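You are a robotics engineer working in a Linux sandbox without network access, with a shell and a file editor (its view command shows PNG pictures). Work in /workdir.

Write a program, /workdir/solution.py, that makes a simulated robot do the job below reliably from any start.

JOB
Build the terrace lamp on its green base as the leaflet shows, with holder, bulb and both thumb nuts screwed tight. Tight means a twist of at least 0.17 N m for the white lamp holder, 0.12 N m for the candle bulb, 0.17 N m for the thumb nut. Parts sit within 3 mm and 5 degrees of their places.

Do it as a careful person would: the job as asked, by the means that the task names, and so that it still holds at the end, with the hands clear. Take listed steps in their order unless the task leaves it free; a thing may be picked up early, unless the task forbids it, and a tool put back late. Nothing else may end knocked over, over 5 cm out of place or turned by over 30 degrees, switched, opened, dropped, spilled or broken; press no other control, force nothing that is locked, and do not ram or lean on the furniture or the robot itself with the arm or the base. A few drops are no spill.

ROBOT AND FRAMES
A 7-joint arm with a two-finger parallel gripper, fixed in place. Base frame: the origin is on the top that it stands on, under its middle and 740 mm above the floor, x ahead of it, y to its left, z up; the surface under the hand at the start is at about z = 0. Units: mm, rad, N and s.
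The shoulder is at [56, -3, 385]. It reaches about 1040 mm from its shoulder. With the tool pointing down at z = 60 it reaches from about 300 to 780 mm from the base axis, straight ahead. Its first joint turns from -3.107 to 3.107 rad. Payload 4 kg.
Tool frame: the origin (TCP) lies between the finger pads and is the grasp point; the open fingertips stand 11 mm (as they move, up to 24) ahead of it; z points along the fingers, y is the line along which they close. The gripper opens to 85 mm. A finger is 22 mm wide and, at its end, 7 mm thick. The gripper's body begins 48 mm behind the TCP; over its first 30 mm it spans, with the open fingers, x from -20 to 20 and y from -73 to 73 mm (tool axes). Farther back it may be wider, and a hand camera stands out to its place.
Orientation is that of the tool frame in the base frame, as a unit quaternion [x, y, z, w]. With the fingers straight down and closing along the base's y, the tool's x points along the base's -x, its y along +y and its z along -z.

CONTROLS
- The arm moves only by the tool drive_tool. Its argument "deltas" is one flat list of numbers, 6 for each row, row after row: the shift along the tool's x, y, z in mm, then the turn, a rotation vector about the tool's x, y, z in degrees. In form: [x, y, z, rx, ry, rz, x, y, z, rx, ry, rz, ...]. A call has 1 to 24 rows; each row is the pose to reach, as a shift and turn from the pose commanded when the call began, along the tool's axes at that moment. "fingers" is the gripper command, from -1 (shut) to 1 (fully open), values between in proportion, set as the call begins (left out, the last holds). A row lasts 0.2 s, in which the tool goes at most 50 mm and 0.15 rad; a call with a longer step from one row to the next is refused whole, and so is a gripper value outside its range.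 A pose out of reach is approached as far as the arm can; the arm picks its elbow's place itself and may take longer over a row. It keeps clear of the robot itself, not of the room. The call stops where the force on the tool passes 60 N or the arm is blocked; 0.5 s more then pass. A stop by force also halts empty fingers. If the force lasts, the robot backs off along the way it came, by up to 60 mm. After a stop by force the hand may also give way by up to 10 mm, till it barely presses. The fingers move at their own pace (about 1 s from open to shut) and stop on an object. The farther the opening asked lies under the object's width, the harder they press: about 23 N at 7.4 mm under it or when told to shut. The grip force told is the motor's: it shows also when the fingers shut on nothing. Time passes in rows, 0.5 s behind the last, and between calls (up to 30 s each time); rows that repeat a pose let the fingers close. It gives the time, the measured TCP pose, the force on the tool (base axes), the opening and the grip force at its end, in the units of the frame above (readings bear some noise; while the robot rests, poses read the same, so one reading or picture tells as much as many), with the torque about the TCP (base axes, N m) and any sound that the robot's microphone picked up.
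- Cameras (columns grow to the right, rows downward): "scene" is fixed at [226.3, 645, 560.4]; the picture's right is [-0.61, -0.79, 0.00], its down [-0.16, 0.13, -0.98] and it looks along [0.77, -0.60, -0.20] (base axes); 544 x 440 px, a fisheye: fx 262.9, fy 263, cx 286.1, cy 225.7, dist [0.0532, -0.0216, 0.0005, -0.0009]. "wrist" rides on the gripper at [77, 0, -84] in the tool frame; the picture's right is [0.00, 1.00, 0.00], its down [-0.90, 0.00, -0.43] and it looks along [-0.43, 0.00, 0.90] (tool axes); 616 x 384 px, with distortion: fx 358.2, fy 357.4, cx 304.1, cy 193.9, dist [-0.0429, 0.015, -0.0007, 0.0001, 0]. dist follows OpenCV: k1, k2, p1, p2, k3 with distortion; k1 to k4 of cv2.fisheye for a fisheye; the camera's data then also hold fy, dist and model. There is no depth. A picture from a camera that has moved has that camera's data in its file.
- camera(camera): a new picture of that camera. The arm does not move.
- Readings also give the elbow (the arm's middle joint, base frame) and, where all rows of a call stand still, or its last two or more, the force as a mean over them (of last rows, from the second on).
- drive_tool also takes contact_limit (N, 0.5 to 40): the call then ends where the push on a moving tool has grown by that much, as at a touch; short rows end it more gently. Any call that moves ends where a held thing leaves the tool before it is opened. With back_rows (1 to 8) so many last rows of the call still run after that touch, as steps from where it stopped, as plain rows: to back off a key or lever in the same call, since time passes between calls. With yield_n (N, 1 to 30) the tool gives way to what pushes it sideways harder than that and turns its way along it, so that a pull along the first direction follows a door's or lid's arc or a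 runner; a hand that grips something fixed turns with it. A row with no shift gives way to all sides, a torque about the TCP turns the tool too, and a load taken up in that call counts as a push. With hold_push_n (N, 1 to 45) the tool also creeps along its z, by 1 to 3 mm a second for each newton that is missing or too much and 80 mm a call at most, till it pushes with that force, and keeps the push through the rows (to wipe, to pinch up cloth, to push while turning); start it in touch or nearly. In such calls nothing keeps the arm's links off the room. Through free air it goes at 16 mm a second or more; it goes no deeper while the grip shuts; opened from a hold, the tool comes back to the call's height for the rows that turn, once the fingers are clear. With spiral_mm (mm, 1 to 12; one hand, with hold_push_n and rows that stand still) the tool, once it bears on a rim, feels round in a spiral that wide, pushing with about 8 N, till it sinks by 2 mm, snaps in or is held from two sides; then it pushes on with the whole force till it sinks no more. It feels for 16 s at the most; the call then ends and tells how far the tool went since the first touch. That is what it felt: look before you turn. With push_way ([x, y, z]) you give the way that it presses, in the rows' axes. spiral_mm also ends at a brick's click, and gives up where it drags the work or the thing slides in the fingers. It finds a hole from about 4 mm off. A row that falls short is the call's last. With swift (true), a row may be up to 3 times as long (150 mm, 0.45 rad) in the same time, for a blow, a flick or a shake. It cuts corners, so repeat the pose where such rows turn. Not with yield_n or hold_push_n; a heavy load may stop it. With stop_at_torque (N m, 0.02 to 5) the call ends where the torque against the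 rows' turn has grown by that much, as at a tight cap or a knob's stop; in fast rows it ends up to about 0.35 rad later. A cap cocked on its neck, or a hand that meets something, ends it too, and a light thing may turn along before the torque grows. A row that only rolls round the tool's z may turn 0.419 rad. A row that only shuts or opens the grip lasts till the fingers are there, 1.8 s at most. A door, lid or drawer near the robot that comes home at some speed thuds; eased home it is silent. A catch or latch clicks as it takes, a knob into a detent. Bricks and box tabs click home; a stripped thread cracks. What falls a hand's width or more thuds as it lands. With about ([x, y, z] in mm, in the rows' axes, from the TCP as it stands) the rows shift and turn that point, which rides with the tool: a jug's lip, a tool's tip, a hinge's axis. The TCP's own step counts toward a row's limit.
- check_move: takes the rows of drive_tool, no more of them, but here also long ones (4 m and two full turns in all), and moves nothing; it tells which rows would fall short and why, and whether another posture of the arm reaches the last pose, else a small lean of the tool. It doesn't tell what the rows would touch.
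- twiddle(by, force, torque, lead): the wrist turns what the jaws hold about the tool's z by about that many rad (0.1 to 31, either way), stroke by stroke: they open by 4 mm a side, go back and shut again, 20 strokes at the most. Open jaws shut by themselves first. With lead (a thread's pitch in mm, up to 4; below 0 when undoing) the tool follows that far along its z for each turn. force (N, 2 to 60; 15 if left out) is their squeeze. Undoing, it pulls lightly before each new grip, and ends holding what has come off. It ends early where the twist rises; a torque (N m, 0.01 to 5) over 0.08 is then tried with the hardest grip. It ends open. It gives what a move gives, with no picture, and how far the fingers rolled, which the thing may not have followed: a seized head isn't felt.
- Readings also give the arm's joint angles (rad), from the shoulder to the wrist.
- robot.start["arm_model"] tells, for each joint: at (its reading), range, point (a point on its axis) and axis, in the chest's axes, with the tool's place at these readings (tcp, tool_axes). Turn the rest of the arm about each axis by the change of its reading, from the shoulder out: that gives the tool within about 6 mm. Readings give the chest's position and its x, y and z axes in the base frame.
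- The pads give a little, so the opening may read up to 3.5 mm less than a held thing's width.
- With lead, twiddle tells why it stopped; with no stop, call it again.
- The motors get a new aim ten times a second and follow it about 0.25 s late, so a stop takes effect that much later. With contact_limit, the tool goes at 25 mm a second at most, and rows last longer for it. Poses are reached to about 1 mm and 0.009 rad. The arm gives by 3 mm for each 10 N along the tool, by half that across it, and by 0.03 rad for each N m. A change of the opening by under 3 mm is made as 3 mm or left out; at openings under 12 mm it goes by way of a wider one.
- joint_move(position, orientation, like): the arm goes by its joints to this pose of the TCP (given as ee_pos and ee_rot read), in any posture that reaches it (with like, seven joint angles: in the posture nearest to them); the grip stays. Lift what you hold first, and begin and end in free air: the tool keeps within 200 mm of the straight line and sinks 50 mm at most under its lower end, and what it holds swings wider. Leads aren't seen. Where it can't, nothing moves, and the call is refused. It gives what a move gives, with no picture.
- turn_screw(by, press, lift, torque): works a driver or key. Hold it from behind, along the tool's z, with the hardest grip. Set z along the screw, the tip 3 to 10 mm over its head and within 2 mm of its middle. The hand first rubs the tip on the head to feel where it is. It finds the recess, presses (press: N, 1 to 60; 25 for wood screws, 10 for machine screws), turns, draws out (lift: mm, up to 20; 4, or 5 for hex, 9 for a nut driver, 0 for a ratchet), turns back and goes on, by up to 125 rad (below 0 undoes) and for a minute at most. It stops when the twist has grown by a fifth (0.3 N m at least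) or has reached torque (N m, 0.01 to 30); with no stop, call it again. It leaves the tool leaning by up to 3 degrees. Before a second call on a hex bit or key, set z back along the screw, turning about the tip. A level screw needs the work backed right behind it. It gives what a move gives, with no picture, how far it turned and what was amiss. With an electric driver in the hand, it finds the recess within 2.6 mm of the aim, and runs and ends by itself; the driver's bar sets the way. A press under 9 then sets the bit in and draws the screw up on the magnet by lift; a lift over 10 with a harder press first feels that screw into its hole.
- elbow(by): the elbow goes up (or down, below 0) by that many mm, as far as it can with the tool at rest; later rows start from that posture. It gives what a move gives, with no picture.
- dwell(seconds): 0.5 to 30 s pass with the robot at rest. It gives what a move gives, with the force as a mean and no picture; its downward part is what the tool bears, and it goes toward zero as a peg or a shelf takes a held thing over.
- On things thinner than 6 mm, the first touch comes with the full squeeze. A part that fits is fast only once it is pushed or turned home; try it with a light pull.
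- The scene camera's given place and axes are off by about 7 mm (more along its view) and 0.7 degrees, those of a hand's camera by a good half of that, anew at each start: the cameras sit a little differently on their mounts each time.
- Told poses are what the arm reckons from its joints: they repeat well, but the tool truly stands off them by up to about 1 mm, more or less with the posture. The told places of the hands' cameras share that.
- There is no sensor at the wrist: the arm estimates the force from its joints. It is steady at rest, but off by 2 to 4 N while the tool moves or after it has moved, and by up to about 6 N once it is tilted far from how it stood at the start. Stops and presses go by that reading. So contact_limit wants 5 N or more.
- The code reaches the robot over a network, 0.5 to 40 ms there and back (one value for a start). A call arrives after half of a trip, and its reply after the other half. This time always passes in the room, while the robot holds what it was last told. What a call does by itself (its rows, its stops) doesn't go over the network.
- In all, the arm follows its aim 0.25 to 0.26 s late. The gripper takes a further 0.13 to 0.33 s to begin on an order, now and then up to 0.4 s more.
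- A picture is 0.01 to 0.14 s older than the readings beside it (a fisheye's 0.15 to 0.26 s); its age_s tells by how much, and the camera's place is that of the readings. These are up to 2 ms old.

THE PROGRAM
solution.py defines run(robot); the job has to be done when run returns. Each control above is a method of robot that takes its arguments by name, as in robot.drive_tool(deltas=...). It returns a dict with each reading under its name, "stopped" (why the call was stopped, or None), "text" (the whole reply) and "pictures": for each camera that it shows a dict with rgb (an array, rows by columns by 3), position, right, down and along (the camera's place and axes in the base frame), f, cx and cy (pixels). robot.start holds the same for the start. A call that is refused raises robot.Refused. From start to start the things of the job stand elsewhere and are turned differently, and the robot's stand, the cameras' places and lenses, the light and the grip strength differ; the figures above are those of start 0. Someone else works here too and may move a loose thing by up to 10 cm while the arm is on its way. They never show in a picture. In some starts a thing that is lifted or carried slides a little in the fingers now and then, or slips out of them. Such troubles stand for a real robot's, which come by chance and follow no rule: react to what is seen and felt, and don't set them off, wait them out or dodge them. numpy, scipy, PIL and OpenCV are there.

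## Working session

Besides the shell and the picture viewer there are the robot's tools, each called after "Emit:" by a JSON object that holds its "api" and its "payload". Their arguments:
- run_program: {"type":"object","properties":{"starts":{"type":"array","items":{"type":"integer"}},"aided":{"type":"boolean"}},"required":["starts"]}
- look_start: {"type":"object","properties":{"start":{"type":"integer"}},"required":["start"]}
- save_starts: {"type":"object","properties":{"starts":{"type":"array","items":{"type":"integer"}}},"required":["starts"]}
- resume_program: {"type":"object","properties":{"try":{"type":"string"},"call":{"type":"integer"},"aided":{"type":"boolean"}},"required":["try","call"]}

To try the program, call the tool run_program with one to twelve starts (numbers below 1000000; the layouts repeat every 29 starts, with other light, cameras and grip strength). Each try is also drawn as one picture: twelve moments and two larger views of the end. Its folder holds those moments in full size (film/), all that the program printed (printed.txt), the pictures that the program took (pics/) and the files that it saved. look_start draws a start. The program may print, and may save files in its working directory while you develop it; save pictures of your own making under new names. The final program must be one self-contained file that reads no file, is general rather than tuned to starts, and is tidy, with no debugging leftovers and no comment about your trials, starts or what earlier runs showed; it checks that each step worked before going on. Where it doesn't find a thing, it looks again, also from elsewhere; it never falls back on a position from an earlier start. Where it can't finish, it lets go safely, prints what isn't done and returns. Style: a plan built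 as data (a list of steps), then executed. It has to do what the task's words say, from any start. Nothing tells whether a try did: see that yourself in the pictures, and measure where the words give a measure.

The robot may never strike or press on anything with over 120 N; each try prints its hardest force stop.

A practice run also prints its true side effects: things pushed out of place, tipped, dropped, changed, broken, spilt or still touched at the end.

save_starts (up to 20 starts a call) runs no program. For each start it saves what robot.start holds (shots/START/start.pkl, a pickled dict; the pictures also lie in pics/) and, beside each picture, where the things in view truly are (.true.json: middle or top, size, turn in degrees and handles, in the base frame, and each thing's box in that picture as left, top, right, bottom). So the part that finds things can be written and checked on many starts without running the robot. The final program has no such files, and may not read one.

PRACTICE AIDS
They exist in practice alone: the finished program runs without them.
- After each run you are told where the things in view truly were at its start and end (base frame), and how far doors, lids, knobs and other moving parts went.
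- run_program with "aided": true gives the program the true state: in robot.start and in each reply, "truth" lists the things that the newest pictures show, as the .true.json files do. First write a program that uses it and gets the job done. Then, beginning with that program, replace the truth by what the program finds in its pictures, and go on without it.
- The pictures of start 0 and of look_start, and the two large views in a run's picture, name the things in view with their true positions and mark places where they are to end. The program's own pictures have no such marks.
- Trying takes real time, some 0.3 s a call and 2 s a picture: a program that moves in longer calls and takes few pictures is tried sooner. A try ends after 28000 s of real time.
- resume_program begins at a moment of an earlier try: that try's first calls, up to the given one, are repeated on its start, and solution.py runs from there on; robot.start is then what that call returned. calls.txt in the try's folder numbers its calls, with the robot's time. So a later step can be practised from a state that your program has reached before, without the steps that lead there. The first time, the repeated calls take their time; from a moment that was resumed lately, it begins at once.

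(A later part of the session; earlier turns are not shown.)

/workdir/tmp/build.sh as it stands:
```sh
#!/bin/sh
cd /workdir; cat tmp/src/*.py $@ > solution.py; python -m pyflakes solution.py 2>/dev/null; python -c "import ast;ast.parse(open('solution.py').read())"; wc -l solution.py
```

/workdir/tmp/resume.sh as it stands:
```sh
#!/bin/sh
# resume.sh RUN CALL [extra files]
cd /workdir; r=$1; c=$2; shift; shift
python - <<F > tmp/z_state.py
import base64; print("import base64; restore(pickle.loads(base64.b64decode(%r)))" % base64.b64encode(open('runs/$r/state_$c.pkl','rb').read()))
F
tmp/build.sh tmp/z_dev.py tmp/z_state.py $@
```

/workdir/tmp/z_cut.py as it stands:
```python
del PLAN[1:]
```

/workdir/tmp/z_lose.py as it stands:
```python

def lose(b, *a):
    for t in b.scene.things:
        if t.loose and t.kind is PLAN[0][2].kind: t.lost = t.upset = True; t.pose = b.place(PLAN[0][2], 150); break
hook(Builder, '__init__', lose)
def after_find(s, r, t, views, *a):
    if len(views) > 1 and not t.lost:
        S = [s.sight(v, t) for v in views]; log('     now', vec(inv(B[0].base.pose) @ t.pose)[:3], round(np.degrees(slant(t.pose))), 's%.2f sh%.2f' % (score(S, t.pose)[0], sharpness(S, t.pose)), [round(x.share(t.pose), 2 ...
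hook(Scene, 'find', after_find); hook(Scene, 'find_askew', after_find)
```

```bash
cd /workdir && cat tmp/src/e_scene.py tmp/src/d_arm.py; ls runs | tail -30; ls runs/069_start413 | head -30
```

```text
# ---------------------------------------------------------------- what is where

MATCH = 0.62        # the score from which an outline counts as seen
SHARP = 0.45        # the sharpness from which a fitted pose counts as right
WORKSPACE = 520.0   # how far from the base the parts are looked for
AMPLE = 12.0        # spare room beyond which more does not matter


@dataclass(eq=False)
class Thing:
    kind: Kind
    pose: np.ndarray
    loose: bool = False     # it lies on the table, where someone may move it
    lost: bool = False      # it is no longer where it was
    upset: bool = False     # it may have fallen over
    mirages: tuple = ()     # places where it seemed to be and was not

    @property
    def rests(self):
        return self.kind.rests + (self.kind.falls if self.upset else ())

    @property
    def shaded(self):
        """Whether it may show faces that are as dark as the table."""
        return self.upset and self.kind in (HOLDER, GUARD, NUT)

    @property
    def match(self):
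        """The score from which it counts as found; edges of any colour are easier to come by."""
        return MATCH + 0.16 * self.shaded

    @property
    def grazing(self):
        """A face that is seen edge-on would match any straight edge."""
        return 0.2 * (self.loose and self.upset)

    @property
    def middle(self):
        return middle_of(self.kind.patches, self.pose)

    @property
    def clouds(self):
        return [apply(self.pose, cloud) for cloud in self.kind.clouds]

    def rule_out(self):
        """Notes that it is not where it seems to be."""
        self.lost, self.mirages = True, (*self.mirages, self.middle)

    def may_be_at(self, pose):
        return all(np.linalg.norm(middle_of(self.kind.patches, pose) - place) > 12 for place in self.mirages)


def yaw_span(kind, pose):
    """The range of turns about the vertical to search, for a thing that rests like this."""
    return 2 * np.pi if abs(pose[Z, Z]) < 0.8 else kind.period


def settle(sights, kind, guess, reaches=(4, 3, 2, 2)):
    """Fits a thing that keeps its height and its slant."""
    return fit(sights, guess, [3, 3, 0.01, 1e-4, 1e-4, 0.08 if yaw_span(kind, guess) else 1e-4], reaches)


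def likeness(sights, kind, pose):
    """For choosing between poses that all fit roughly."""
    return score(sights, pose)[0] + sharpness(sights, pose) + ripple([sight.view for sight in sights], kind, pose)


class Scene:
    """The things known so far."""

    def __init__(self):
        self.things = [Thing(STAND, np.eye(4))]

    def add(self, kind, pose, **flags):
        self.things.append(Thing(kind, pose, **flags))
        return self.things[-1]

    def shown(self):
        return [thing for thing in self.things if thing.kind.patches and not thing.lost]

    def sight(self, view, thing, any_colour=False, without=None):
        """A thing in a view, without what stands in front of it."""
        eye, foot = view.pose[:3, 3], apply(thing.pose, thing.kind.hull)[:, Z].min()
        depth = np.linalg.norm(thing.middle - eye)
        fronts = [cloud for other in self.shown() if other not in (thing, without) for cloud in other.clouds
                  if cloud[:, Z].max() > foot + 3 and np.linalg.norm(cloud.mean(0) - eye) < depth
                  and apply(inv(view.pose), cloud)[:, Z].max() > 15]
        return Sight(view, thing.kind.patches, view.open_to_view(fronts), any_colour or thing.shaded, thing.grazing)

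    def grounds(self, point):
        """The heights of the table and, if it is under the point, of the base's board."""
        boards = [thing.pose for thing in self.things if thing.kind is BASE and not thing.lost]
        on_board = any(BOARD.distance(apply(inv(pose), np.r_[point[:2], 6])) < 10 for pose in boards)
        return (0.0, BOARD_TOP) if on_board else (0.0,)

    def find(self, thing, views, radius):
        """Looks for a lost thing within `radius` of where it was; tells whether it is found."""
        kind, size = thing.kind, thing.kind.blob[1]
        known = [cloud for other in self.shown() for solid, cloud in zip(other.kind.solids, other.clouds)
                 if not (thing.upset and solid is BOARD)]
        sights = [Sight(view, kind.patches, view.open_to_view(known), thing.shaded, thing.grazing) for view in views]
        found = []
        for sight in sights:
            places = [shift(*place[:2], ground) for place in blobs(sight, kind, 6 if thing.upset else 4)
                      for ground in self.grounds(place) if np.linalg.norm((place - thing.middle)[:2]) < radius]
            for place, rest in product(places, thing.rests):
                turns = np.arange(0, yaw_span(kind, rest) + 1e-3, rad(7.5))
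                pose, value = search([sight], place @ rest, (1.5 if thing.upset else 0.8) * size, turns,
                                     max(size / 9, 2.5))
                if value > 0.3:
                    found.append(settle(sights, kind, pose))
        found = [pose for pose in found if score(sights, pose)[0] > thing.match and thing.may_be_at(pose)]
        if found:
            thing.pose, thing.lost = max(found, key=lambda pose: likeness(sights, kind, pose)), False
        return not thing.lost

    def find_askew(self, thing, views, guess):
        """Looks for a thing that leans or hangs on something, close to `guess`."""
        guessed = Thing(thing.kind, guess, loose=True, upset=True)
        sights, pivot = [self.sight(view, guessed, without=thing) for view in views], shift(*guessed.middle)
        tips = [pivot @ from_vector(np.r_[0, 0, rise, tip]) @ inv(pivot)
                for rise in range(0, 31, 6) for tip in box_points((-0.2, 0.2), (-0.2, 0.2), (0, 0), spacing=0.2)]
        turns = rad(np.arange(-15, 16, 5)) if yaw_span(thing.kind, guess) else (0.0,)
        starts = sorted((search(sights, tip @ guess, 12, turns) for tip in tips), key=lambda item: -item[1])
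        poses = [fit(sights, start, [3, 3, 3, 0.1, 0.1, 0.1], reaches)
                 for (start, _), reaches in product(starts[:8], [(5, 3, 2, 2), (12, 8, 5, 3, 2, 2)])]
        pose = max(poses, key=lambda pose: likeness(sights, thing.kind, pose))
        to_beat = SHARP if thing.lost else sharpness([self.sight(view, thing) for view in views], thing.pose) + 0.12
        if sharpness(sights, pose) > to_beat and score(sights, pose)[0] > MATCH and thing.may_be_at(pose):
            thing.pose, thing.lost = pose, False

    def refresh(self, view, radius=150):
        """Follows the loose things, the lost ones within `radius`; gives the set of those that it saw."""
        seen = set()
        for thing in [thing for thing in self.things if thing.loose]:
            sight = self.sight(view, thing)
            if not thing.lost and view.coarseness(thing.middle) < 2 and sight.share(thing.pose) > 0.55:
                pose = settle([sight], thing.kind, search([sight], thing.pose, 6, grain=2)[0])
                thing.lost = score([sight], pose)[0] < 0.5
                if not thing.lost:
                    thing.pose = pose
                    seen.add(thing)
        for thing in [thing for thing in self.things if thing.lost]:
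            thing.upset = True
            if self.find(thing, [view], radius):
                seen.add(thing)
        return seen

    def spare(self, points, rooms, without=()):
        """For each cloud of points and each thing: how much more room there is than is asked."""
        rooms, spares = np.broadcast_to(rooms, points.shape[:-1]), []
        for thing in self.things:
            if thing not in without and not thing.lost:
                local = apply(inv(thing.pose), points)
                margin = rooms[..., None] + AMPLE
                near = ((local > thing.kind.hull.min(0) - margin) & (local < thing.kind.hull.max(0) + margin)).all(-1)
                spare = np.full(rooms.shape, AMPLE)
                spare[near] = np.min([solid.distance(local[near]) for solid in thing.kind.solids], 0) - rooms[near]
                spares.append(spare.min(-1, initial=AMPLE))
        return np.stack(spares, -1)


# ---------------------------------------------------------------- the arm

class Arm:
    """The robot's controls, in terms of poses."""

    def __init__(self, robot):
        self.robot, self.kinematics = robot, Kinematics(robot.start)
        self.note(robot.start)
        self.camera = Camera(robot.start['pictures']['wrist'], self.pose)

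    def note(self, reply):
        """Takes in a reply's readings; gives why the call was stopped, or None."""
        self.pose = from_vector(np.r_[reply['ee_pos'], Rotation.from_quat(reply['ee_rot']).as_rotvec()])
        self.joints, self.opening = np.array(reply['joint angles']), reply['width']
        return reply.get('stopped')

    def wait(self, seconds=0.5):
        self.note(self.robot.dwell(seconds=seconds))

    def look(self):
        self.wait()
        view = View(self.camera, self.robot.camera(camera='wrist')['pictures']['wrist'], self.opening)
        self.pose = view.tool
        return view

    def rows(self, way, count, **options):
        """Shifts and turns the tool by the vector `way`, in equal rows."""
        rows = np.outer(np.arange(1, count + 1) / count, np.r_[way[:3], np.degrees(way[3:])])
        return self.note(self.robot.drive_tool(deltas=rows.ravel().tolist(), **options))

    def grip(self, opening):
        self.rows(np.zeros(6), 1, fingers=min(2 * opening / FULL_OPENING - 1, 1.0))

    def drive(self, goal, step=25.0, **options):
        """Goes in a straight line, by about `step` a row."""
        way = to_vector(inv(self.pose) @ goal)
        count = max(np.linalg.norm(way[:3]) / step, np.linalg.norm(way[3:]) / 0.08)
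        return self.rows(way, min(int(count) + 1, 24), **options)

    def swing(self, joints, halvings=3):
        """Goes by the joints; a way that is refused is tried in halves."""
        goal = self.kinematics.forward(joints)[0]
        try:
            return self.note(self.robot.joint_move(
                position=goal[:3, 3].tolist(), orientation=Rotation.from_matrix(goal[:3, :3]).as_quat().tolist(),
                like=joints.tolist()))
        except self.robot.Refused as refusal:
            if not halvings:
                return str(refusal)
        return self.swing((self.joints + joints) / 2, halvings - 1) or self.swing(joints, halvings - 1)

    def revolve(self, pivot, angle):
        """Turns the hand about the vertical through the point `pivot`."""
        return self.rows(np.r_[0, 0, 0, angle * self.pose[Z, :3]], int(abs(angle) / rad(16)) + 1,
                         about=apply(inv(self.pose), pivot)[0].tolist(), swift=True)

    def twiddle(self, angle, pitch, torque):
        return self.note(self.robot.twiddle(by=angle, lead=pitch, torque=torque))
064_start328
064_start329
064_start330
064_start331
064_start332
064_start333
065_start400
065_start401
065_start402
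065_start403
065_start404
065_start405
065_start406
065_start407
065_start408
065_start409
065_start410
065_start411
066_start412
066_start413
066_start414
066_start415
066_start416
066_start417
066_start418
066_start419
066_start420
069_start413
069_start850
070_start413
calls.txt
film.png
log.txt
printed.txt
rec.pkl
scene.pkl
solution.py
state_169.pkl
state_186.pkl
state_227.pkl
state_269.pkl
state_310.pkl
state_346.pkl
state_35.pkl
state_512.pkl
state_549.pkl
state_69.pkl
state_774.pkl
state_85.pkl
```

```bash
cd /workdir && cat tmp/z_dev.py tmp/z_drop.py; tmp/resume.sh 069_start413 512 tmp/z_cut.py tmp/z_lose.py; ls -d runs/069*; ls runs/069_start413/state_*
```

```text
# ---- development hooks
import pickle, time, traceback
np.set_printoptions(precision=1, suppress=True, linewidth=200)
LOG = open('log.txt', 'w'); REC = []
def log(*a): print(*a, file=LOG, flush=True)
def vec(p): return to_vector(p) * [1, 1, 1, 57.3, 57.3, 57.3]
def hook(cls, name, after=None, before=None):
    f = getattr(cls, name)
    def g(self, *a, **k):
        if before: before(self, *a, **k)
        r = f(self, *a, **k)
        if after: after(self, r, *a, **k)
        return r
    setattr(cls, name, g)
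class Spy:
    def __init__(s, r): s.r = r; s.n = 0; s.start = r.start; s.Refused = r.Refused; s.last = r.start; s.truth = []; s.pic = 0
    def __getattr__(s, name):
        def g(**k):
            try: o = getattr(s.r, name)(**k)
            except s.r.Refused as e: log('   REFUSED', name, e); raise
            s.n += 1
            if s.n > 2600: raise SystemError('call budget')
            if name == 'camera': s.truth = o.get('truth', []); s.pic += 1
            else: s.last = o
            if o.get('stopped') or o.get('sound') or 'out of reach' in o['text']:
                log(f'   [{s.n}] {name} stop:', (o.get('stopped') or '')[:70], o.get('sound') or '', 'REACH' * ('out of reach' in o['text']), o.get('force'), o.get('fingers rolled', ''))
            return o
        return g
def tr(b, thing):
    T = [t for t in b.arm.robot.truth if t['name'] == thing.kind.name]
    c = apply(thing.pose, np.array([[0, 0, thing.kind.solids[-1].high / 2]]))[0]
    if not T: return ''
    t = min(T, key=lambda t: np.linalg.norm(c - t['centre']))
    return f"err {c - t['centre']} tilt {t['tilt']}"
def things(b): return [(x.kind.name, x.pose) for x in b.scene.things if not x.lost]
def before_check(b, **k): b.was = b.load.pose
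def after_check(b, r, **k):
    L = b.load; th = L.thing; tool = b.arm.pose
    log(f'   load p{b.arm.robot.pic} c{b.arm.robot.n} w{b.arm.opening}', vec(L.pose @ inv(L.gripped))[3:], (L.pose - L.gripped)[:3, 3], 'at', vec(inv(b.base.pose) @ th.pose)[:3], round(np.degrees(slant(th.pose)), 1), tr(b, th))
    REC.append(dict(tag='load', kind=th.kind.name, pic=b.arm.robot.pic, tool=tool, opening=b.arm.opening, pose=th.pose, nominal=tool @ L.gripped, base=b.base.pose, things=things(b), truth=b.arm.robot.truth))
hook(Builder, 'check_load', after_check, before_check)
def before_reach(b, thing, hold, grip):
    t = thing.pose @ hold; q = b.kinematics.inverse(t)[0]
    log('  reach', thing.kind.name, t[:3, 3], 'lean', round(np.degrees(np.arcsin(t[2, 0]))), 'q', q, f'c{b.arm.robot.n}')
hook(Builder, 'reach', lambda b, r, thing, *a: log('   reached', tr(b, thing)), before_reach)
_fit = fit
def fit(sights, guess, spread, *a, **k):
    p = _fit(sights, guess, spread, *a, **k)
    if spread[2] == 4:
        b = B[0]; v = sights[0].view
        log(f'   inspect p{b.arm.robot.pic}', vec(inv(guess) @ p)[:5], round(sharpness(sights, p), 2), round(sights[0].share(p), 2), [(t['centre'], t['tilt']) for t in b.arm.robot.truth if np.linalg.norm(t['centre'] - guess[:3, 3]) < 70 and KN[t['name']].patches is sights[0].patches])
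        REC.append(dict(tag='inspect', kind=[n for n in KN if KN[n].patches is sights[0].patches][0], pic=b.arm.robot.pic, tool=v.tool, opening=v.opening, pose=p, nominal=guess, base=b.base.pose, things=things(b), truth=b.arm.robot.truth))
    return p
KN = {k.name: k for k in (STAND, WALL, BASE, LEAFLET, BLOCK, BATTEN, HOLDER, BULB, GASKET, LAMP_GLASS, GUARD, NUT)}
B = []
hook(Builder, '__init__', lambda b, *a: B.append(b))
PN = {n: v for n, v in globals().items() if isinstance(v, Part)}
def save_state(b, text):
    if b.base is None or b.load: return
    c = b.arm.camera; T = b.scene.things
    pickle.dump(dict(text=text, things=[(t.kind.name, t.pose, t.loose, t.lost, t.upset) for t in T], camera=dict(vars(c)), kin=dict(vars(b.kinematics)), front=b.front, surveyed=b.surveyed_base,
                     mounted={n: T.index(b.mounted[p]) for n, p in PN.items() if p in b.mounted}), open(f'state_{b.arm.robot.n}.pkl', 'wb'))
def restore(S):
    def arm_init(a, robot):
        a.robot = robot; a.kinematics = Kinematics.__new__(Kinematics); vars(a.kinematics).update(S['kin'])
        if len(a.kinematics.limits) == 7: a.kinematics.limits = a.kinematics.limits.T + [[0.05], [-0.05]]
        a.camera = Camera.__new__(Camera); vars(a.camera).update(S['camera']); a.note(robot.dwell(seconds=0.5))
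    def after(b, *a):
        T = b.scene.things; T[:] = [Thing(KN[n], *r) for n, *r in S['things']]
        b.base, b.front, b.surveyed_base = T[1], S['front'], S['surveyed']; b.mounted = {PN[n]: T[i] for n, i in S['mounted'].items()}
        pickle.dump(dict(things=[(x.kind.name, x.pose) for x in T], told=b.arm.camera.told_mount, mount=b.arm.camera.mount), open('scene.pkl', 'wb'))
    Arm.__init__ = arm_init; hook(Builder, '__init__', after)
    del PLAN[:[t for t, *_ in PLAN].index(S['text'])]
def wrapstep(text, action):
    def g(b, *a):
        log(f'== {text} c{b.arm.robot.n} t{b.arm.robot.last["t"]} cpu{time.process_time():.0f}')
        save_state(b, text)
        try: action(b, *a)
        except Trouble as e: log('   TROUBLE', str(e)[:60], f'c{b.arm.robot.n} p{b.arm.robot.pic} w{b.arm.opening}', [f.name for f in traceback.extract_tb(e.__traceback__) if f.name != 'g'][-4:]); raise
        if action.__name__ == 'survey':
            pickle.dump(dict(things=[(x.kind.name, x.pose) for x in b.scene.things], told=b.arm.camera.told_mount, mount=b.arm.camera.mount), open('scene.pkl', 'wb'))
            log('   base', b.base.pose[:2, 3], [x.kind.name.split()[-1] + '?' * x.lost for x in b.scene.things if x.kind.blob])
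    return g
PLAN[:] = [(t, wrapstep(t, a), *p) for t, a, *p in PLAN]
_run = run
def run(robot):
    try: _run(Spy(robot))
    finally: pickle.dump(REC, open('rec.pkl', 'wb'))
hook(Builder, 'seek', lambda b, r, t: log('   found', t.kind.name, t.pose[:3, 3], tr(b, t), f'p{b.arm.robot.pic}'))
hook(Builder, 'examine', lambda b, r, t: len(t.rests) > 1 and log('   examined' + ' upset' * t.upset + ' LOST' * t.lost, t.kind.name, round(np.degrees(slant(t.pose))), tr(b, t), f'p{b.arm.robot.pic}'))
hook(Builder, 'lay_down', lambda b, r, p: log('   LAID', round(np.degrees(slant(p[0]))), f'c{b.arm.robot.n}'))
hook(Builder, 'centre', lambda b, r, t: log('   CENTRED', r))

# ---- deliberate drops (development only)
def forced(b, why):
    th = b.load.thing; b.arm.robot.drive_tool(deltas=[0] * 6, fingers=min(2 * (b.arm.opening + 12) / 85 - 1, 1)); b.arm.robot.drive_tool(deltas=[0] * 6, fingers=-1.0)
    log('   DROP', th.kind.name, why, 'from', vec(inv(b.base.pose) @ b.arm.pose @ b.load.pose)[:3], f'c{b.arm.robot.n}')
DROPS = {}
def plan_drops(b):
    rng = np.random.default_rng(int(b.base.pose[0, 3] * 1000) % 100000)
    for k in rng.choice(DROP_KINDS, NDROP, replace=False): DROPS[k] = rng.choice(DROP_WHEN)
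def before_rise(b):
    if b.load and DROPS.get(b.load.thing.kind.name) == 'rise':
        DROPS.pop(b.load.thing.kind.name); b.move(shift(z=60) @ b.arm.pose); forced(b, 'rise')
def before_load(b, standing=False):
    k = b.load.thing.kind.name; z = (b.arm.pose @ b.load.pose)[2, 3]
    if not standing and (DROPS.get(k) == 'above' or DROPS.get(k) == 'low' and z < 142): forced(b, DROPS.pop(k))
def before_travel(b, goal):
    if b.load and DROPS.get(b.load.thing.kind.name) == 'way':
        DROPS.pop(b.load.thing.kind.name); f = 0.35 + 0.3 * (goal[0, 3] % 1); b.move(moved_to(b.arm.pose, b.arm.pose[:3, 3] * (1 - f) + goal[:3, 3] * f)); forced(b, 'way')
hook(Builder, 'rise', before=before_rise); hook(Builder, 'check_load', before=before_load); hook(Builder, 'travel', before=before_travel)
hook(Builder, 'find_leaflet', lambda b, *a: plan_drops(b))
DROP_KINDS = [k.name for k in (HOLDER, BULB, GASKET, LAMP_GLASS, GUARD, NUT)]; NDROP = 4; DROP_WHEN = ['rise', 'way', 'way', 'above', 'above', 'low']
1773 solution.py
runs/069_start413
runs/069_start850
runs/069_start413/state_169.pkl
runs/069_start413/state_186.pkl
runs/069_start413/state_227.pkl
runs/069_start413/state_269.pkl
runs/069_start413/state_310.pkl
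runs/069_start413/state_346.pkl
runs/069_start413/state_35.pkl
runs/069_start413/state_512.pkl
runs/069_start413/state_549.pkl
runs/069_start413/state_69.pkl
runs/069_start413/state_774.pkl
runs/069_start413/state_85.pkl
```

Emit:
{"api": "resume_program", "payload": {"try": "069_start413", "call": 512, "aided": true}}

```text
start 413: the program ran to its end; ended at 1080 s after 86 calls; force stops 0; side effects: none; picture: runs/071_start413/film.png
truly, at the start (base frame, mm): red gasket middle [640.0, -230.0, 15.0], turned 90.0 degrees; lamp glass middle [313.0, -8.0, 56.0], turned 57.0 degrees; brass guard middle [163.0, -229.0, 64.0], turned 55.0 degrees; white lamp holder middle [620.0, -92.0, 16.0], turned -176.0 degrees; candle bulb middle [780.0, -150.0, 18.0], turned 79.0 degrees; thumb nut middle [479.0, 88.0, 7.0], turned -162.0 degrees; thumb nut middle [317.0, -140.0, 7.0], turned 26.0 degrees
truly, at the end (base frame, mm): red gasket middle [461.0, -170.0, 39.0], turned 60.0 degrees; lamp glass middle [460.0, -170.0, 97.0], turned 42.0 degrees; brass guard middle [459.0, -169.0, 110.0], turned -180.0 degrees; white lamp holder middle [460.0, -170.0, 52.0], turned 175.0 degrees; candle bulb middle [460.0, -170.0, 92.0], turned -5.0 degrees; thumb nut middle [394.0, -170.0, 63.0], turned 33.0 degrees; thumb nut middle [526.0, -170.0, 57.0], turned 69.0 degrees; leaflet middle [552.0, -378.0, 133.0], turned 178.0 degrees
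The lamp is built.
```

```bash
cd /workdir && cat runs/071_start413/log.txt
```

```text
== set the second thumb nut on its stud c1 t908.7 cpu1
   inspect p1 [-0.  0.  0. -0.  0.] 0.0 0.0 []
   inspect p2 [-0.3  0.2 -6.2 -0.1 -0.1] 0.23 0.71 []
   inspect p3 [-0.1  0.1  0.1 -0.  -0. ] 0.13 1.0 []
   inspect p4 [ 0.   0.1 -1.  -0.   0. ] 0.08 1.0 []
   inspect p5 [ 0.  -0.1 -1.4  0.   0. ] 0.09 1.0 []
   inspect p6 [-0.   0.  -0.3 -0.  -0. ] 0.04 0.29 []
   examined upset LOST thumb nut 0 err [-132.8    0.4    6.5] tilt 0 p9
   found thumb nut [478.3  88.6   0. ] err [-0.7  0.6  0. ] tilt 0 p10
     now [ -19.6 -257.3   -0. ] 0 s1.00 sh0.83 [np.float64(1.0), np.float64(1.0), np.float64(1.0)]
     now [ -19.6 -257.3   -0. ] 0 s1.00 sh0.83 [np.float64(1.0), np.float64(1.0), np.float64(1.0)]
     now [ -19.6 -257.3   -0. ] 0 s1.00 sh0.83 [np.float64(1.0), np.float64(1.0), np.float64(1.0)]
   examined upset thumb nut 0 err [-0.3 -0.3  0. ] tilt 0 p13
  reach thumb nut [479.4  87.9  29.2] lean -20 q [0.2 1.1 0.  1.5 0.  0.9 0. ] c49
   reached err [-0.3 -0.3  0. ] tilt 0
   load p16 c61 w24.9 [ 0.  -0.2  0. ] [ 0.4  0.  -0.1] at [ -19.8 -257.8    0.4] 0.3 err [0.  0.1 0.4] tilt 0
   load p17 c69 w24.9 [ 0.  -0.3  0. ] [-0.1  0.   0. ] at [ 66.   -0.1 150.2] 0.4 err [-0.3  0.6  0.3] tilt 0
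   load p18 c73 w24.9 [ 0.  -0.3 -0. ] [-0.1 -0.  -0. ] at [66.  -0.8 84.9] 0.1 err [-0.3  0.2 -0.1] tilt 1
   load p19 c77 w24.9 [ 0.  -0.3 -0. ] [-0. -0. -0.] at [65.  -0.7 64.6] 0.3 err [-0.5  0.3  0.6] tilt 0
   [79] drive_tool stop: stopped in row 13: the force on the tool changed by as much as was ask   [-0.1, 0.5, 0.9] 
   load p20 c81 w24.9 [ 0.1 -0.6 -0. ] [ 0.1 -0.   0. ] at [65.8  0.  56.5] 0.2 err [-0.1  0.5  0.5] tilt 0
   inspect p21 [ 0.   0.1  0.3 -0.2  0.2] 0.8 1.0 [([394.0, -170.0, 63.0], 0)]
```

```bash
cd /workdir && tmp/resume.sh 069_start413 35 tmp/z_cut.py tmp/z_lose.py
```

```text
1773 solution.py
```

Emit:
{"api": "resume_program", "payload": {"try": "069_start413", "call": 35, "aided": true}}

```text
start 413: the program ran to its end; ended at 233 s after 81 calls; force stops 0; side effects: none; picture: runs/072_start413/film.png
truly, at the start (base frame, mm): red gasket middle [640.0, -230.0, 15.0], turned 90.0 degrees; lamp glass middle [313.0, -8.0, 56.0], turned 57.0 degrees; brass guard middle [163.0, -229.0, 64.0], turned 55.0 degrees; white lamp holder middle [620.0, -92.0, 16.0], turned -176.0 degrees; candle bulb middle [780.0, -150.0, 18.0], turned 79.0 degrees; thumb nut middle [479.0, 88.0, 7.0], turned -162.0 degrees; thumb nut middle [317.0, -140.0, 7.0], turned 26.0 degrees
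truly, at the end (base frame, mm): red gasket middle [640.0, -230.0, 15.0], turned 90.0 degrees; lamp glass middle [313.0, -8.0, 56.0], turned 57.0 degrees; brass guard middle [163.0, -229.0, 64.0], turned 55.0 degrees; white lamp holder middle [460.0, -170.0, 56.0], turned -177.0 degrees; candle bulb middle [780.0, -150.0, 18.0], turned 79.0 degrees; thumb nut middle [479.0, 88.0, 7.0], turned -162.0 degrees; thumb nut middle [317.0, -140.0, 7.0], turned 26.0 degrees; leaflet middle [552.0, -378.0, 133.0], turned 178.0 degrees
The lamp is built.
```

```bash
cd /workdir && cat runs/072_start413/log.txt
```

```text
== set the holder on the base c1 t68.9 cpu1
   inspect p1 [ 0. -0. -0. -0. -0.] 0.02 0.0 []
   inspect p2 [-0.   0.1 -1.9 -0.1 -0. ] 0.21 1.0 []
   inspect p3 [-0.1 -0.1 -1.9  0.  -0. ] 0.22 1.0 []
   inspect p4 [ 0.1  0.1 -1.9 -0.1  0.1] 0.21 1.0 []
   inspect p5 [ 0.  -0.1 -1.6  0.  -0. ] 0.21 1.0 []
   inspect p6 [-0.  -0.1 -0.7 -0.1  0.1] 0.2 1.0 []
   examined upset LOST white lamp holder 0 err [-160.6  -78.4   40.5] tilt 0 p9
   found white lamp holder [619.3 -90.9  -0. ] err [-0.7  1.1 -0.5] tilt 0 p10
     now [-159.6  -78.8    0. ] 0 s0.95 sh0.62 [np.float64(1.0), np.float64(1.0), np.float64(1.0)]
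     now [-159.6  -78.8    0. ] 0 s0.95 sh0.62 [np.float64(1.0), np.float64(1.0), np.float64(1.0)]
     now [-159.6  -78.8    0. ] 0 s0.95 sh0.62 [np.float64(1.0), np.float64(1.0), np.float64(1.0)]
   examined upset white lamp holder 0 err [-1.   0.4 -0.5] tilt 0 p13
  reach white lamp holder [619.  -91.6  39.7] lean 0 q [-0.2  1.1  0.   1.4 -0.   0.7 -0.1] c47
   reached err [-0.9  0.6 -0.5] tilt 0
   load p16 c59 w29.1 [ 0.  -0.1  0. ] [ 0.5 -0.1 -0. ] at [-160.1  -78.5    0.2] 0.3 err [-0.4 -0.2 -0.3] tilt 0
   load p17 c64 w29.1 [-0.1  0.1  0. ] [ 0.2  0.1 -0.1] at [  0.1  -0.1 150.3] 0.2 err [-0.4  0.3  0.8] tilt 0
   load p18 c68 w29.1 [ 0. -0.  0.] [ 0.1  0.  -0.2] at [ 0.4 -0.1 80.6] 0.1 err [0.2 0.5 0.1] tilt 0
   load p19 c72 w29.1 [-0. -0. -0.] [ 0.2  0.  -0.2] at [ 1.  -0.4 54. ] 0.1 err [-0.2 -0.3  0.5] tilt 0
   [74] drive_tool stop: stopped in row 20: the force on the tool changed by as much as was ask   [-2.3, -0.1, 0.0] 
   load p20 c76 w29.1 [-0.1 -0.1 -0. ] [ 0.2  0.1 -0.2] at [ 0.1  0.  41.5] 0.4 err [-0.1  0.2  1. ] tilt 0
   inspect p21 [-0.4  0.2  1.2  0.  -0.2] 0.68 1.0 [([460.0, -170.0, 56.0], 0)]
```

```bash
cd /workdir && rm -rf tmp/src_bak8 && cp -r tmp/src tmp/src_bak8 && tmp/build.sh tmp/z_dev.py tmp/z_drop.py
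```

```text
1783 solution.py
```

Emit:
{"api": "run_program", "payload": {"starts": [334,335,336,337,338,339], "aided": true}}

```text
start 334: the program ran to its end; ended at 1652 s after 896 calls; force stops 0; side effects: none; picture: runs/073_start334/film.png
truly, at the start (base frame, mm): red gasket middle [360.0, 230.0, 15.0], turned -90.0 degrees; lamp glass middle [704.0, 204.0, 56.0], turned 97.0 degrees; brass guard middle [843.0, 147.0, 64.0], turned -101.0 degrees; white lamp holder middle [521.0, -1.0, 16.0], turned 39.0 degrees; candle bulb middle [327.0, 78.0, 18.0], turned 37.0 degrees; thumb nut middle [414.0, 60.0, 7.0], turned -66.0 degrees; thumb nut middle [615.0, 68.0, 7.0], turned -21.0 degrees
truly, at the end (base frame, mm): red gasket middle [541.0, 170.0, 39.0], turned -74.0 degrees; lamp glass middle [540.0, 169.0, 97.0], turned 94.0 degrees; brass guard middle [540.0, 169.0, 110.0], turned 0.0 degrees; white lamp holder middle [540.0, 170.0, 52.0], turned 64.0 degrees; candle bulb middle [540.0, 170.0, 92.0], turned -139.0 degrees; thumb nut middle [474.0, 170.0, 57.0], turned 70.0 degrees; thumb nut middle [606.0, 170.0, 57.0], turned -97.0 degrees
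The lamp is built.

start 335: the program ran to its end; ended at 1496 s after 929 calls; force stops 0; side effects: none; picture: runs/073_start335/film.png
truly, at the start (base frame, mm): red gasket middle [540.0, -330.0, 15.0], turned 90.0 degrees; lamp glass middle [362.0, -37.0, 56.0], turned 14.0 degrees; brass guard middle [96.0, -376.0, 64.0], turned 91.0 degrees; white lamp holder middle [647.0, -328.0, 16.0], turned -128.0 degrees; candle bulb middle [487.0, -240.0, 18.0], turned 10.0 degrees; thumb nut middle [340.0, -429.0, 7.0], turned -110.0 degrees; thumb nut middle [440.0, -161.0, 7.0], turned 145.0 degrees; leaflet middle [318.0, -579.0, 133.0], turned 178.0 degrees
truly, at the end (base frame, mm): red gasket middle [360.0, -269.0, 39.0], turned -114.0 degrees; lamp glass middle [360.0, -270.0, 97.0], turned -35.0 degrees; brass guard middle [360.0, -270.0, 110.0], turned -180.0 degrees; candle bulb middle [360.0, -270.0, 92.0], turned 35.0 degrees; thumb nut middle [294.0, -270.0, 57.0], turned 72.0 degrees; thumb nut middle [426.0, -270.0, 57.0], turned 130.0 degrees
The lamp is built.

start 336: the program ran to its end; ended at 1543 s after 903 calls; force stops 0; side effects: none; picture: runs/073_start336/film.png
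truly, at the start (base frame, mm): red gasket middle [310.0, 180.0, 15.0], turned -90.0 degrees; lamp glass middle [381.0, 1.0, 56.0], turned -172.0 degrees; brass guard middle [809.0, 123.0, 64.0], turned -71.0 degrees; white lamp holder middle [552.0, -46.0, 16.0], turned -1.0 degrees; candle bulb middle [481.0, 259.0, 17.0], turned -123.0 degrees; thumb nut middle [453.0, -48.0, 7.0], turned -5.0 degrees
truly, at the end (base frame, mm): red gasket middle [490.0, 121.0, 39.0], turned 133.0 degrees; lamp glass middle [490.0, 120.0, 97.0], turned -155.0 degrees; brass guard middle [490.0, 119.0, 110.0], turned 0.0 degrees; candle bulb middle [490.0, 120.0, 92.0], turned -172.0 degrees; thumb nut middle [556.0, 120.0, 57.0], turned 175.0 degrees; thumb nut middle [424.0, 120.0, 57.0], turned -173.0 degrees
The lamp is built.

start 337: the program ran to its end; ended at 531 s after 261 calls; force stops 0; side effects: wl bulb is still touched; picture: runs/073_start337/film.png
truly, at the start (base frame, mm): red gasket middle [690.0, 120.0, 15.0], turned 90.0 degrees; lamp glass middle [310.0, 46.0, 56.0], turned -144.0 degrees; brass guard middle [332.0, 305.0, 64.0], turned 83.0 degrees; white lamp holder middle [439.0, 309.0, 16.0], turned 176.0 degrees; candle bulb middle [723.0, 214.0, 18.0], turned 119.0 degrees; thumb nut middle [497.0, 353.0, 7.0], turned 99.0 degrees; thumb nut middle [509.0, 39.0, 7.0], turned 107.0 degrees
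truly, at the end (base frame, mm): red gasket middle [690.0, 120.0, 15.0], turned 90.0 degrees; lamp glass middle [310.0, 46.0, 56.0], turned -144.0 degrees; brass guard middle [332.0, 305.0, 64.0], turned 83.0 degrees; white lamp holder middle [510.0, 180.0, 52.0], turned 162.0 degrees; candle bulb middle [509.0, 186.0, 184.0], turned -16.0 degrees; thumb nut middle [497.0, 353.0, 7.0], turned 99.0 degrees; thumb nut middle [509.0, 39.0, 7.0], turned 107.0 degrees; leaflet middle [570.0, -119.0, 133.0], turned 179.0 degrees
Could not set the bulb in the holder: the hand has no room to set the candle bulb down.
Not done: set the bulb in the holder; screw the bulb tight; lay the gasket round the collar; stand the glass on the gasket; put the guard over the glass and the studs; set the first thumb nut on its stud; screw the first thumb nut tight; set the second thumb nut on its stud; screw the second thumb nut tight; take the hand away

start 338: the program ran to its end; ended at 1903 s after 687 calls; force stops 0; side effects: wl bulb on the floor; picture: runs/073_start338/film.png
truly, at the start (base frame, mm): red gasket middle [325.0, -651.0, 15.0], turned 45.0 degrees; lamp glass middle [169.0, -333.0, 56.0], turned 120.0 degrees; brass guard middle [3.0, -300.0, 64.0], turned 70.0 degrees; white lamp holder middle [322.0, -335.0, 16.0], turned -128.0 degrees; candle bulb middle [441.0, -467.0, 18.0], turned 74.0 degrees; thumb nut middle [116.0, -391.0, 7.0], turned 107.0 degrees; thumb nut middle [242.0, -271.0, 7.0], turned -110.0 degrees
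truly, at the end (base frame, mm): red gasket middle [325.0, -651.0, 15.0], turned 45.0 degrees; lamp glass middle [169.0, -333.0, 56.0], turned 120.0 degrees; brass guard middle [3.0, -300.0, 64.0], turned 70.0 degrees; white lamp holder middle [240.0, -481.0, 52.0], turned -143.0 degrees; candle bulb middle [1064.0, -245.0, -722.0], turned -13.0 degrees; thumb nut middle [116.0, -391.0, 7.0], turned 107.0 degrees; thumb nut middle [242.0, -271.0, 7.0], turned -110.0 degrees
Could not set the bulb in the holder: the candle bulb is nowhere to be seen.
Not done: set the bulb in the holder; screw the bulb tight; lay the gasket round the collar; stand the glass on the gasket; put the guard over the glass and the studs; set the first thumb nut on its stud; screw the first thumb nut tight; set the second thumb nut on its stud; screw the second thumb nut tight; take the hand away

start 339: the program ran to its end; ended at 1614 s after 796 calls; force stops 0; side effects: wl gasket on the floor; picture: runs/073_start339/film.png
truly, at the start (base frame, mm): red gasket middle [325.0, -651.0, 15.0], turned 45.0 degrees; lamp glass middle [385.0, -326.0, 56.0], turned -105.0 degrees; brass guard middle [80.0, -279.0, 64.0], turned 61.0 degrees; white lamp holder middle [391.0, -568.0, 16.0], turned -38.0 degrees; candle bulb middle [369.0, -459.0, 18.0], turned 58.0 degrees; thumb nut middle [167.0, -545.0, 7.0], turned 128.0 degrees; thumb nut middle [354.0, -433.0, 7.0], turned 9.0 degrees; leaflet middle [49.0, -694.0, 133.0], turned 138.0 degrees
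truly, at the end (base frame, mm): lamp glass middle [385.0, -326.0, 56.0], turned -105.0 degrees; brass guard middle [80.0, -279.0, 64.0], turned 61.0 degrees; white lamp holder middle [240.0, -481.0, 52.0], turned -47.0 degrees; candle bulb middle [240.0, -481.0, 92.0], turned -10.0 degrees; thumb nut middle [167.0, -545.0, 7.0], turned 128.0 degrees; thumb nut middle [354.0, -433.0, 7.0], turned 9.0 degrees
Could not lay the gasket round the collar: the red gasket is nowhere to be seen.
Not done: lay the gasket round the collar; stand the glass on the gasket; put the guard over the glass and the studs; set the first thumb nut on its stud; screw the first thumb nut tight; set the second thumb nut on its stud; screw the second thumb nut tight; take the hand away
```

```bash
cd /workdir && for d in runs/073_*; do echo $d; grep -E "DROP|TROUBLE|LOST|LAID|CENTRED" $d/log.txt | cut -c1-150; done
```

```text
runs/073_start334
   DROP white lamp holder low from [ 1.3 -0.7 80.1] c57
   TROUBLE the white lamp holder has slipped out c59 p16 w0.0 ['lower', '<genexpr>', 'descend', 'check_load']
   DROP candle bulb low from [-0.1 -0.3 99.5] c119
   TROUBLE the candle bulb does not go down to its place c177 p44 w17.2 ['mount', 'lower']
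   DROP red gasket way from [ 78.8 -12.2 149.4] c234
   TROUBLE the red gasket has slipped out c240 p55 w0.0 ['mount', 'lower', 'carry_over', 'check_load']
   DROP brass guard way from [-104.8   11.8  157.1] c355
   TROUBLE the brass guard has slipped out c360 p79 w0.0 ['mount', 'lower', 'carry_over', 'check_load']
   examined upset LOST brass guard 0 err [-260.2   53.6   45.5] tilt 0 p89
runs/073_start335
   DROP white lamp holder low from [ 0.3 -0.9 80.9] c58
   TROUBLE the white lamp holder has slipped out c60 p16 w0.0 ['lower', '<genexpr>', 'descend', 'check_load']
   LAID 102 c117
   DROP candle bulb low from [  0.7  -0.9 100.4] c150
   TROUBLE the candle bulb does not go down to its place c208 p52 w14.4 ['mount', 'lower']
   DROP lamp glass low from [  0.5  -0.6 140.5] c308
   TROUBLE the lamp glass has slipped out c310 p72 w0.0 ['lower', '<genexpr>', 'descend', 'check_load']
   DROP thumb nut rise from [ -20.4 -159.7   79.8] c377
   TROUBLE the thumb nut has slipped out c384 p87 w0.0 ['mount', 'lower', 'carry_over', 'check_load']
runs/073_start336
   DROP candle bulb way from [ 35.   62.6 178.1] c108
   TROUBLE the candle bulb has slipped out c114 p28 w0.0 ['mount', 'lower', 'carry_over', 'check_load']
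   DROP red gasket rise from [-179.4   59.3   93. ] c210
   TROUBLE the red gasket has slipped out c217 p49 w0.0 ['mount', 'lower', 'carry_over', 'check_load']
   DROP lamp glass above from [ -0.5   0.6 160.4] c282
   TROUBLE the lamp glass has slipped out c284 p64 w0.0 ['mount', 'lower', 'carry_over', 'check_load']
   DROP thumb nut rise from [ -37.3 -167.4   80.7] c352
   TROUBLE the thumb nut has slipped out c360 p79 w0.0 ['mount', 'lower', 'carry_over', 'check_load']
   LAID 90 c411
runs/073_start337
   DROP white lamp holder above from [  0.1   0.6 149.7] c51
   TROUBLE the white lamp holder has slipped out c53 p15 w0.0 ['mount', 'lower', 'carry_over', 'check_load']
   LAID 102 c112
   DROP candle bulb low from [ 0.6 -0.5 98.5] c154
   TROUBLE the candle bulb does not go down to its place c216 p52 w24.0 ['mount', 'lower']
   TROUBLE the hand has no room to set the candle bulb down c218 p52 w24.0 ['mount', 'put_aside', 'lay_down', 'carry_over']
   TROUBLE the hand has no room to set the candle bulb down c220 p52 w24.0 ['mount', 'put_aside', 'lay_down', 'carry_over']
   TROUBLE the hand has no room to set the candle bulb down c222 p52 w24.0 ['mount', 'put_aside', 'lay_down', 'carry_over']
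   TROUBLE the hand has no room to set the candle bulb down c224 p52 w24.0 ['mount', 'put_aside', 'lay_down', 'carry_over']
   TROUBLE the hand has no room to set the candle bulb down c226 p52 w24.0 ['mount', 'put_aside', 'lay_down', 'carry_over']
   TROUBLE the hand has no room to set the candle bulb down c228 p52 w24.0 ['mount', 'put_aside', 'lay_down', 'carry_over']
   TROUBLE the hand has no room to set the candle bulb down c230 p52 w24.0 ['mount', 'put_aside', 'lay_down', 'carry_over']
runs/073_start338
   DROP candle bulb way from [-113.6  -58.2  195.5] c114
   TROUBLE the candle bulb has slipped out c121 p28 w0.0 ['mount', 'lower', 'carry_over', 'check_load']
   examined upset LOST candle bulb 0 err [-824.1 -237.3  822.3] tilt 102 p38
   TROUBLE the candle bulb is nowhere to be seen c206 p51 w85.1 ['mount', 'take', 'locate', 'seek']
   examined upset LOST candle bulb 0 err [-824.2 -237.2  822.3] tilt 102 p60
   TROUBLE the candle bulb is nowhere to be seen c286 p73 w85.1 ['mount', 'take', 'locate', 'seek']
   examined upset LOST candle bulb 0 err [-824.3 -237.3  822.3] tilt 102 p82
   TROUBLE the candle bulb is nowhere to be seen c366 p95 w85.1 ['mount', 'take', 'locate', 'seek']
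   examined upset LOST candle bulb 0 err [-824.2 -237.1  822.3] tilt 102 p104
   TROUBLE the candle bulb is nowhere to be seen c446 p117 w85.1 ['mount', 'take', 'locate', 'seek']
   examined upset LOST candle bulb 0 err [-824.2 -237.1  822.3] tilt 102 p126
   TROUBLE the candle bulb is nowhere to be seen c526 p139 w85.1 ['mount', 'take', 'locate', 'seek']
   examined upset LOST candle bulb 0 err [-824.2 -237.1  822.3] tilt 102 p148
   TROUBLE the candle bulb is nowhere to be seen c606 p161 w85.1 ['mount', 'take', 'locate', 'seek']
   examined upset LOST candle bulb 0 err [-824.3 -237.2  822.3] tilt 102 p170
   TROUBLE the candle bulb is nowhere to be seen c685 p183 w85.1 ['mount', 'take', 'locate', 'seek']
runs/073_start339
   LAID 102 c116
   DROP candle bulb low from [-0.2  0.  99.2] c151
   TROUBLE stopped in row 1: the held thing left the tool; the commande c154 p37 w0.0 ['<genexpr>', 'descend', 'move', 'expect_no']
   DROP red gasket way from [-80.8  34.9 150.2] c209
   TROUBLE the red gasket has slipped out c214 p48 w0.0 ['mount', 'lower', 'carry_over', 'check_load']
   examined upset LOST red gasket 0 err [-2061.4   942.3   749.3] tilt 90 p59
   TROUBLE the red gasket is nowhere to be seen c302 p72 w85.3 ['mount', 'take', 'locate', 'seek']
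   examined upset LOST red gasket 0 err [-2061.3   942.3   749.3] tilt 90 p82
   TROUBLE the red gasket is nowhere to be seen c384 p95 w85.3 ['mount', 'take', 'locate', 'seek']
   examined upset LOST red gasket 0 err [-2061.3   942.4   749.3] tilt 90 p105
   TROUBLE the red gasket is nowhere to be seen c466 p118 w85.3 ['mount', 'take', 'locate', 'seek']
   examined upset LOST red gasket 0 err [-2061.3   942.4   749.3] tilt 90 p128
   TROUBLE the red gasket is nowhere to be seen c548 p141 w85.3 ['mount', 'take', 'locate', 'seek']
   examined upset LOST red gasket 0 err [-2061.2   942.4   749.3] tilt 90 p151
   TROUBLE the red gasket is nowhere to be seen c630 p164 w85.3 ['mount', 'take', 'locate', 'seek']
   examined upset LOST red gasket 0 err [-2061.4   942.5   749.3] tilt 90 p174
   TROUBLE the red gasket is nowhere to be seen c712 p187 w85.3 ['mount', 'take', 'locate', 'seek']
   examined upset LOST red gasket 0 err [-2061.3   942.2   749.3] tilt 90 p197
   TROUBLE the red gasket is nowhere to be seen c794 p210 w85.3 ['mount', 'take', 'locate', 'seek']
```

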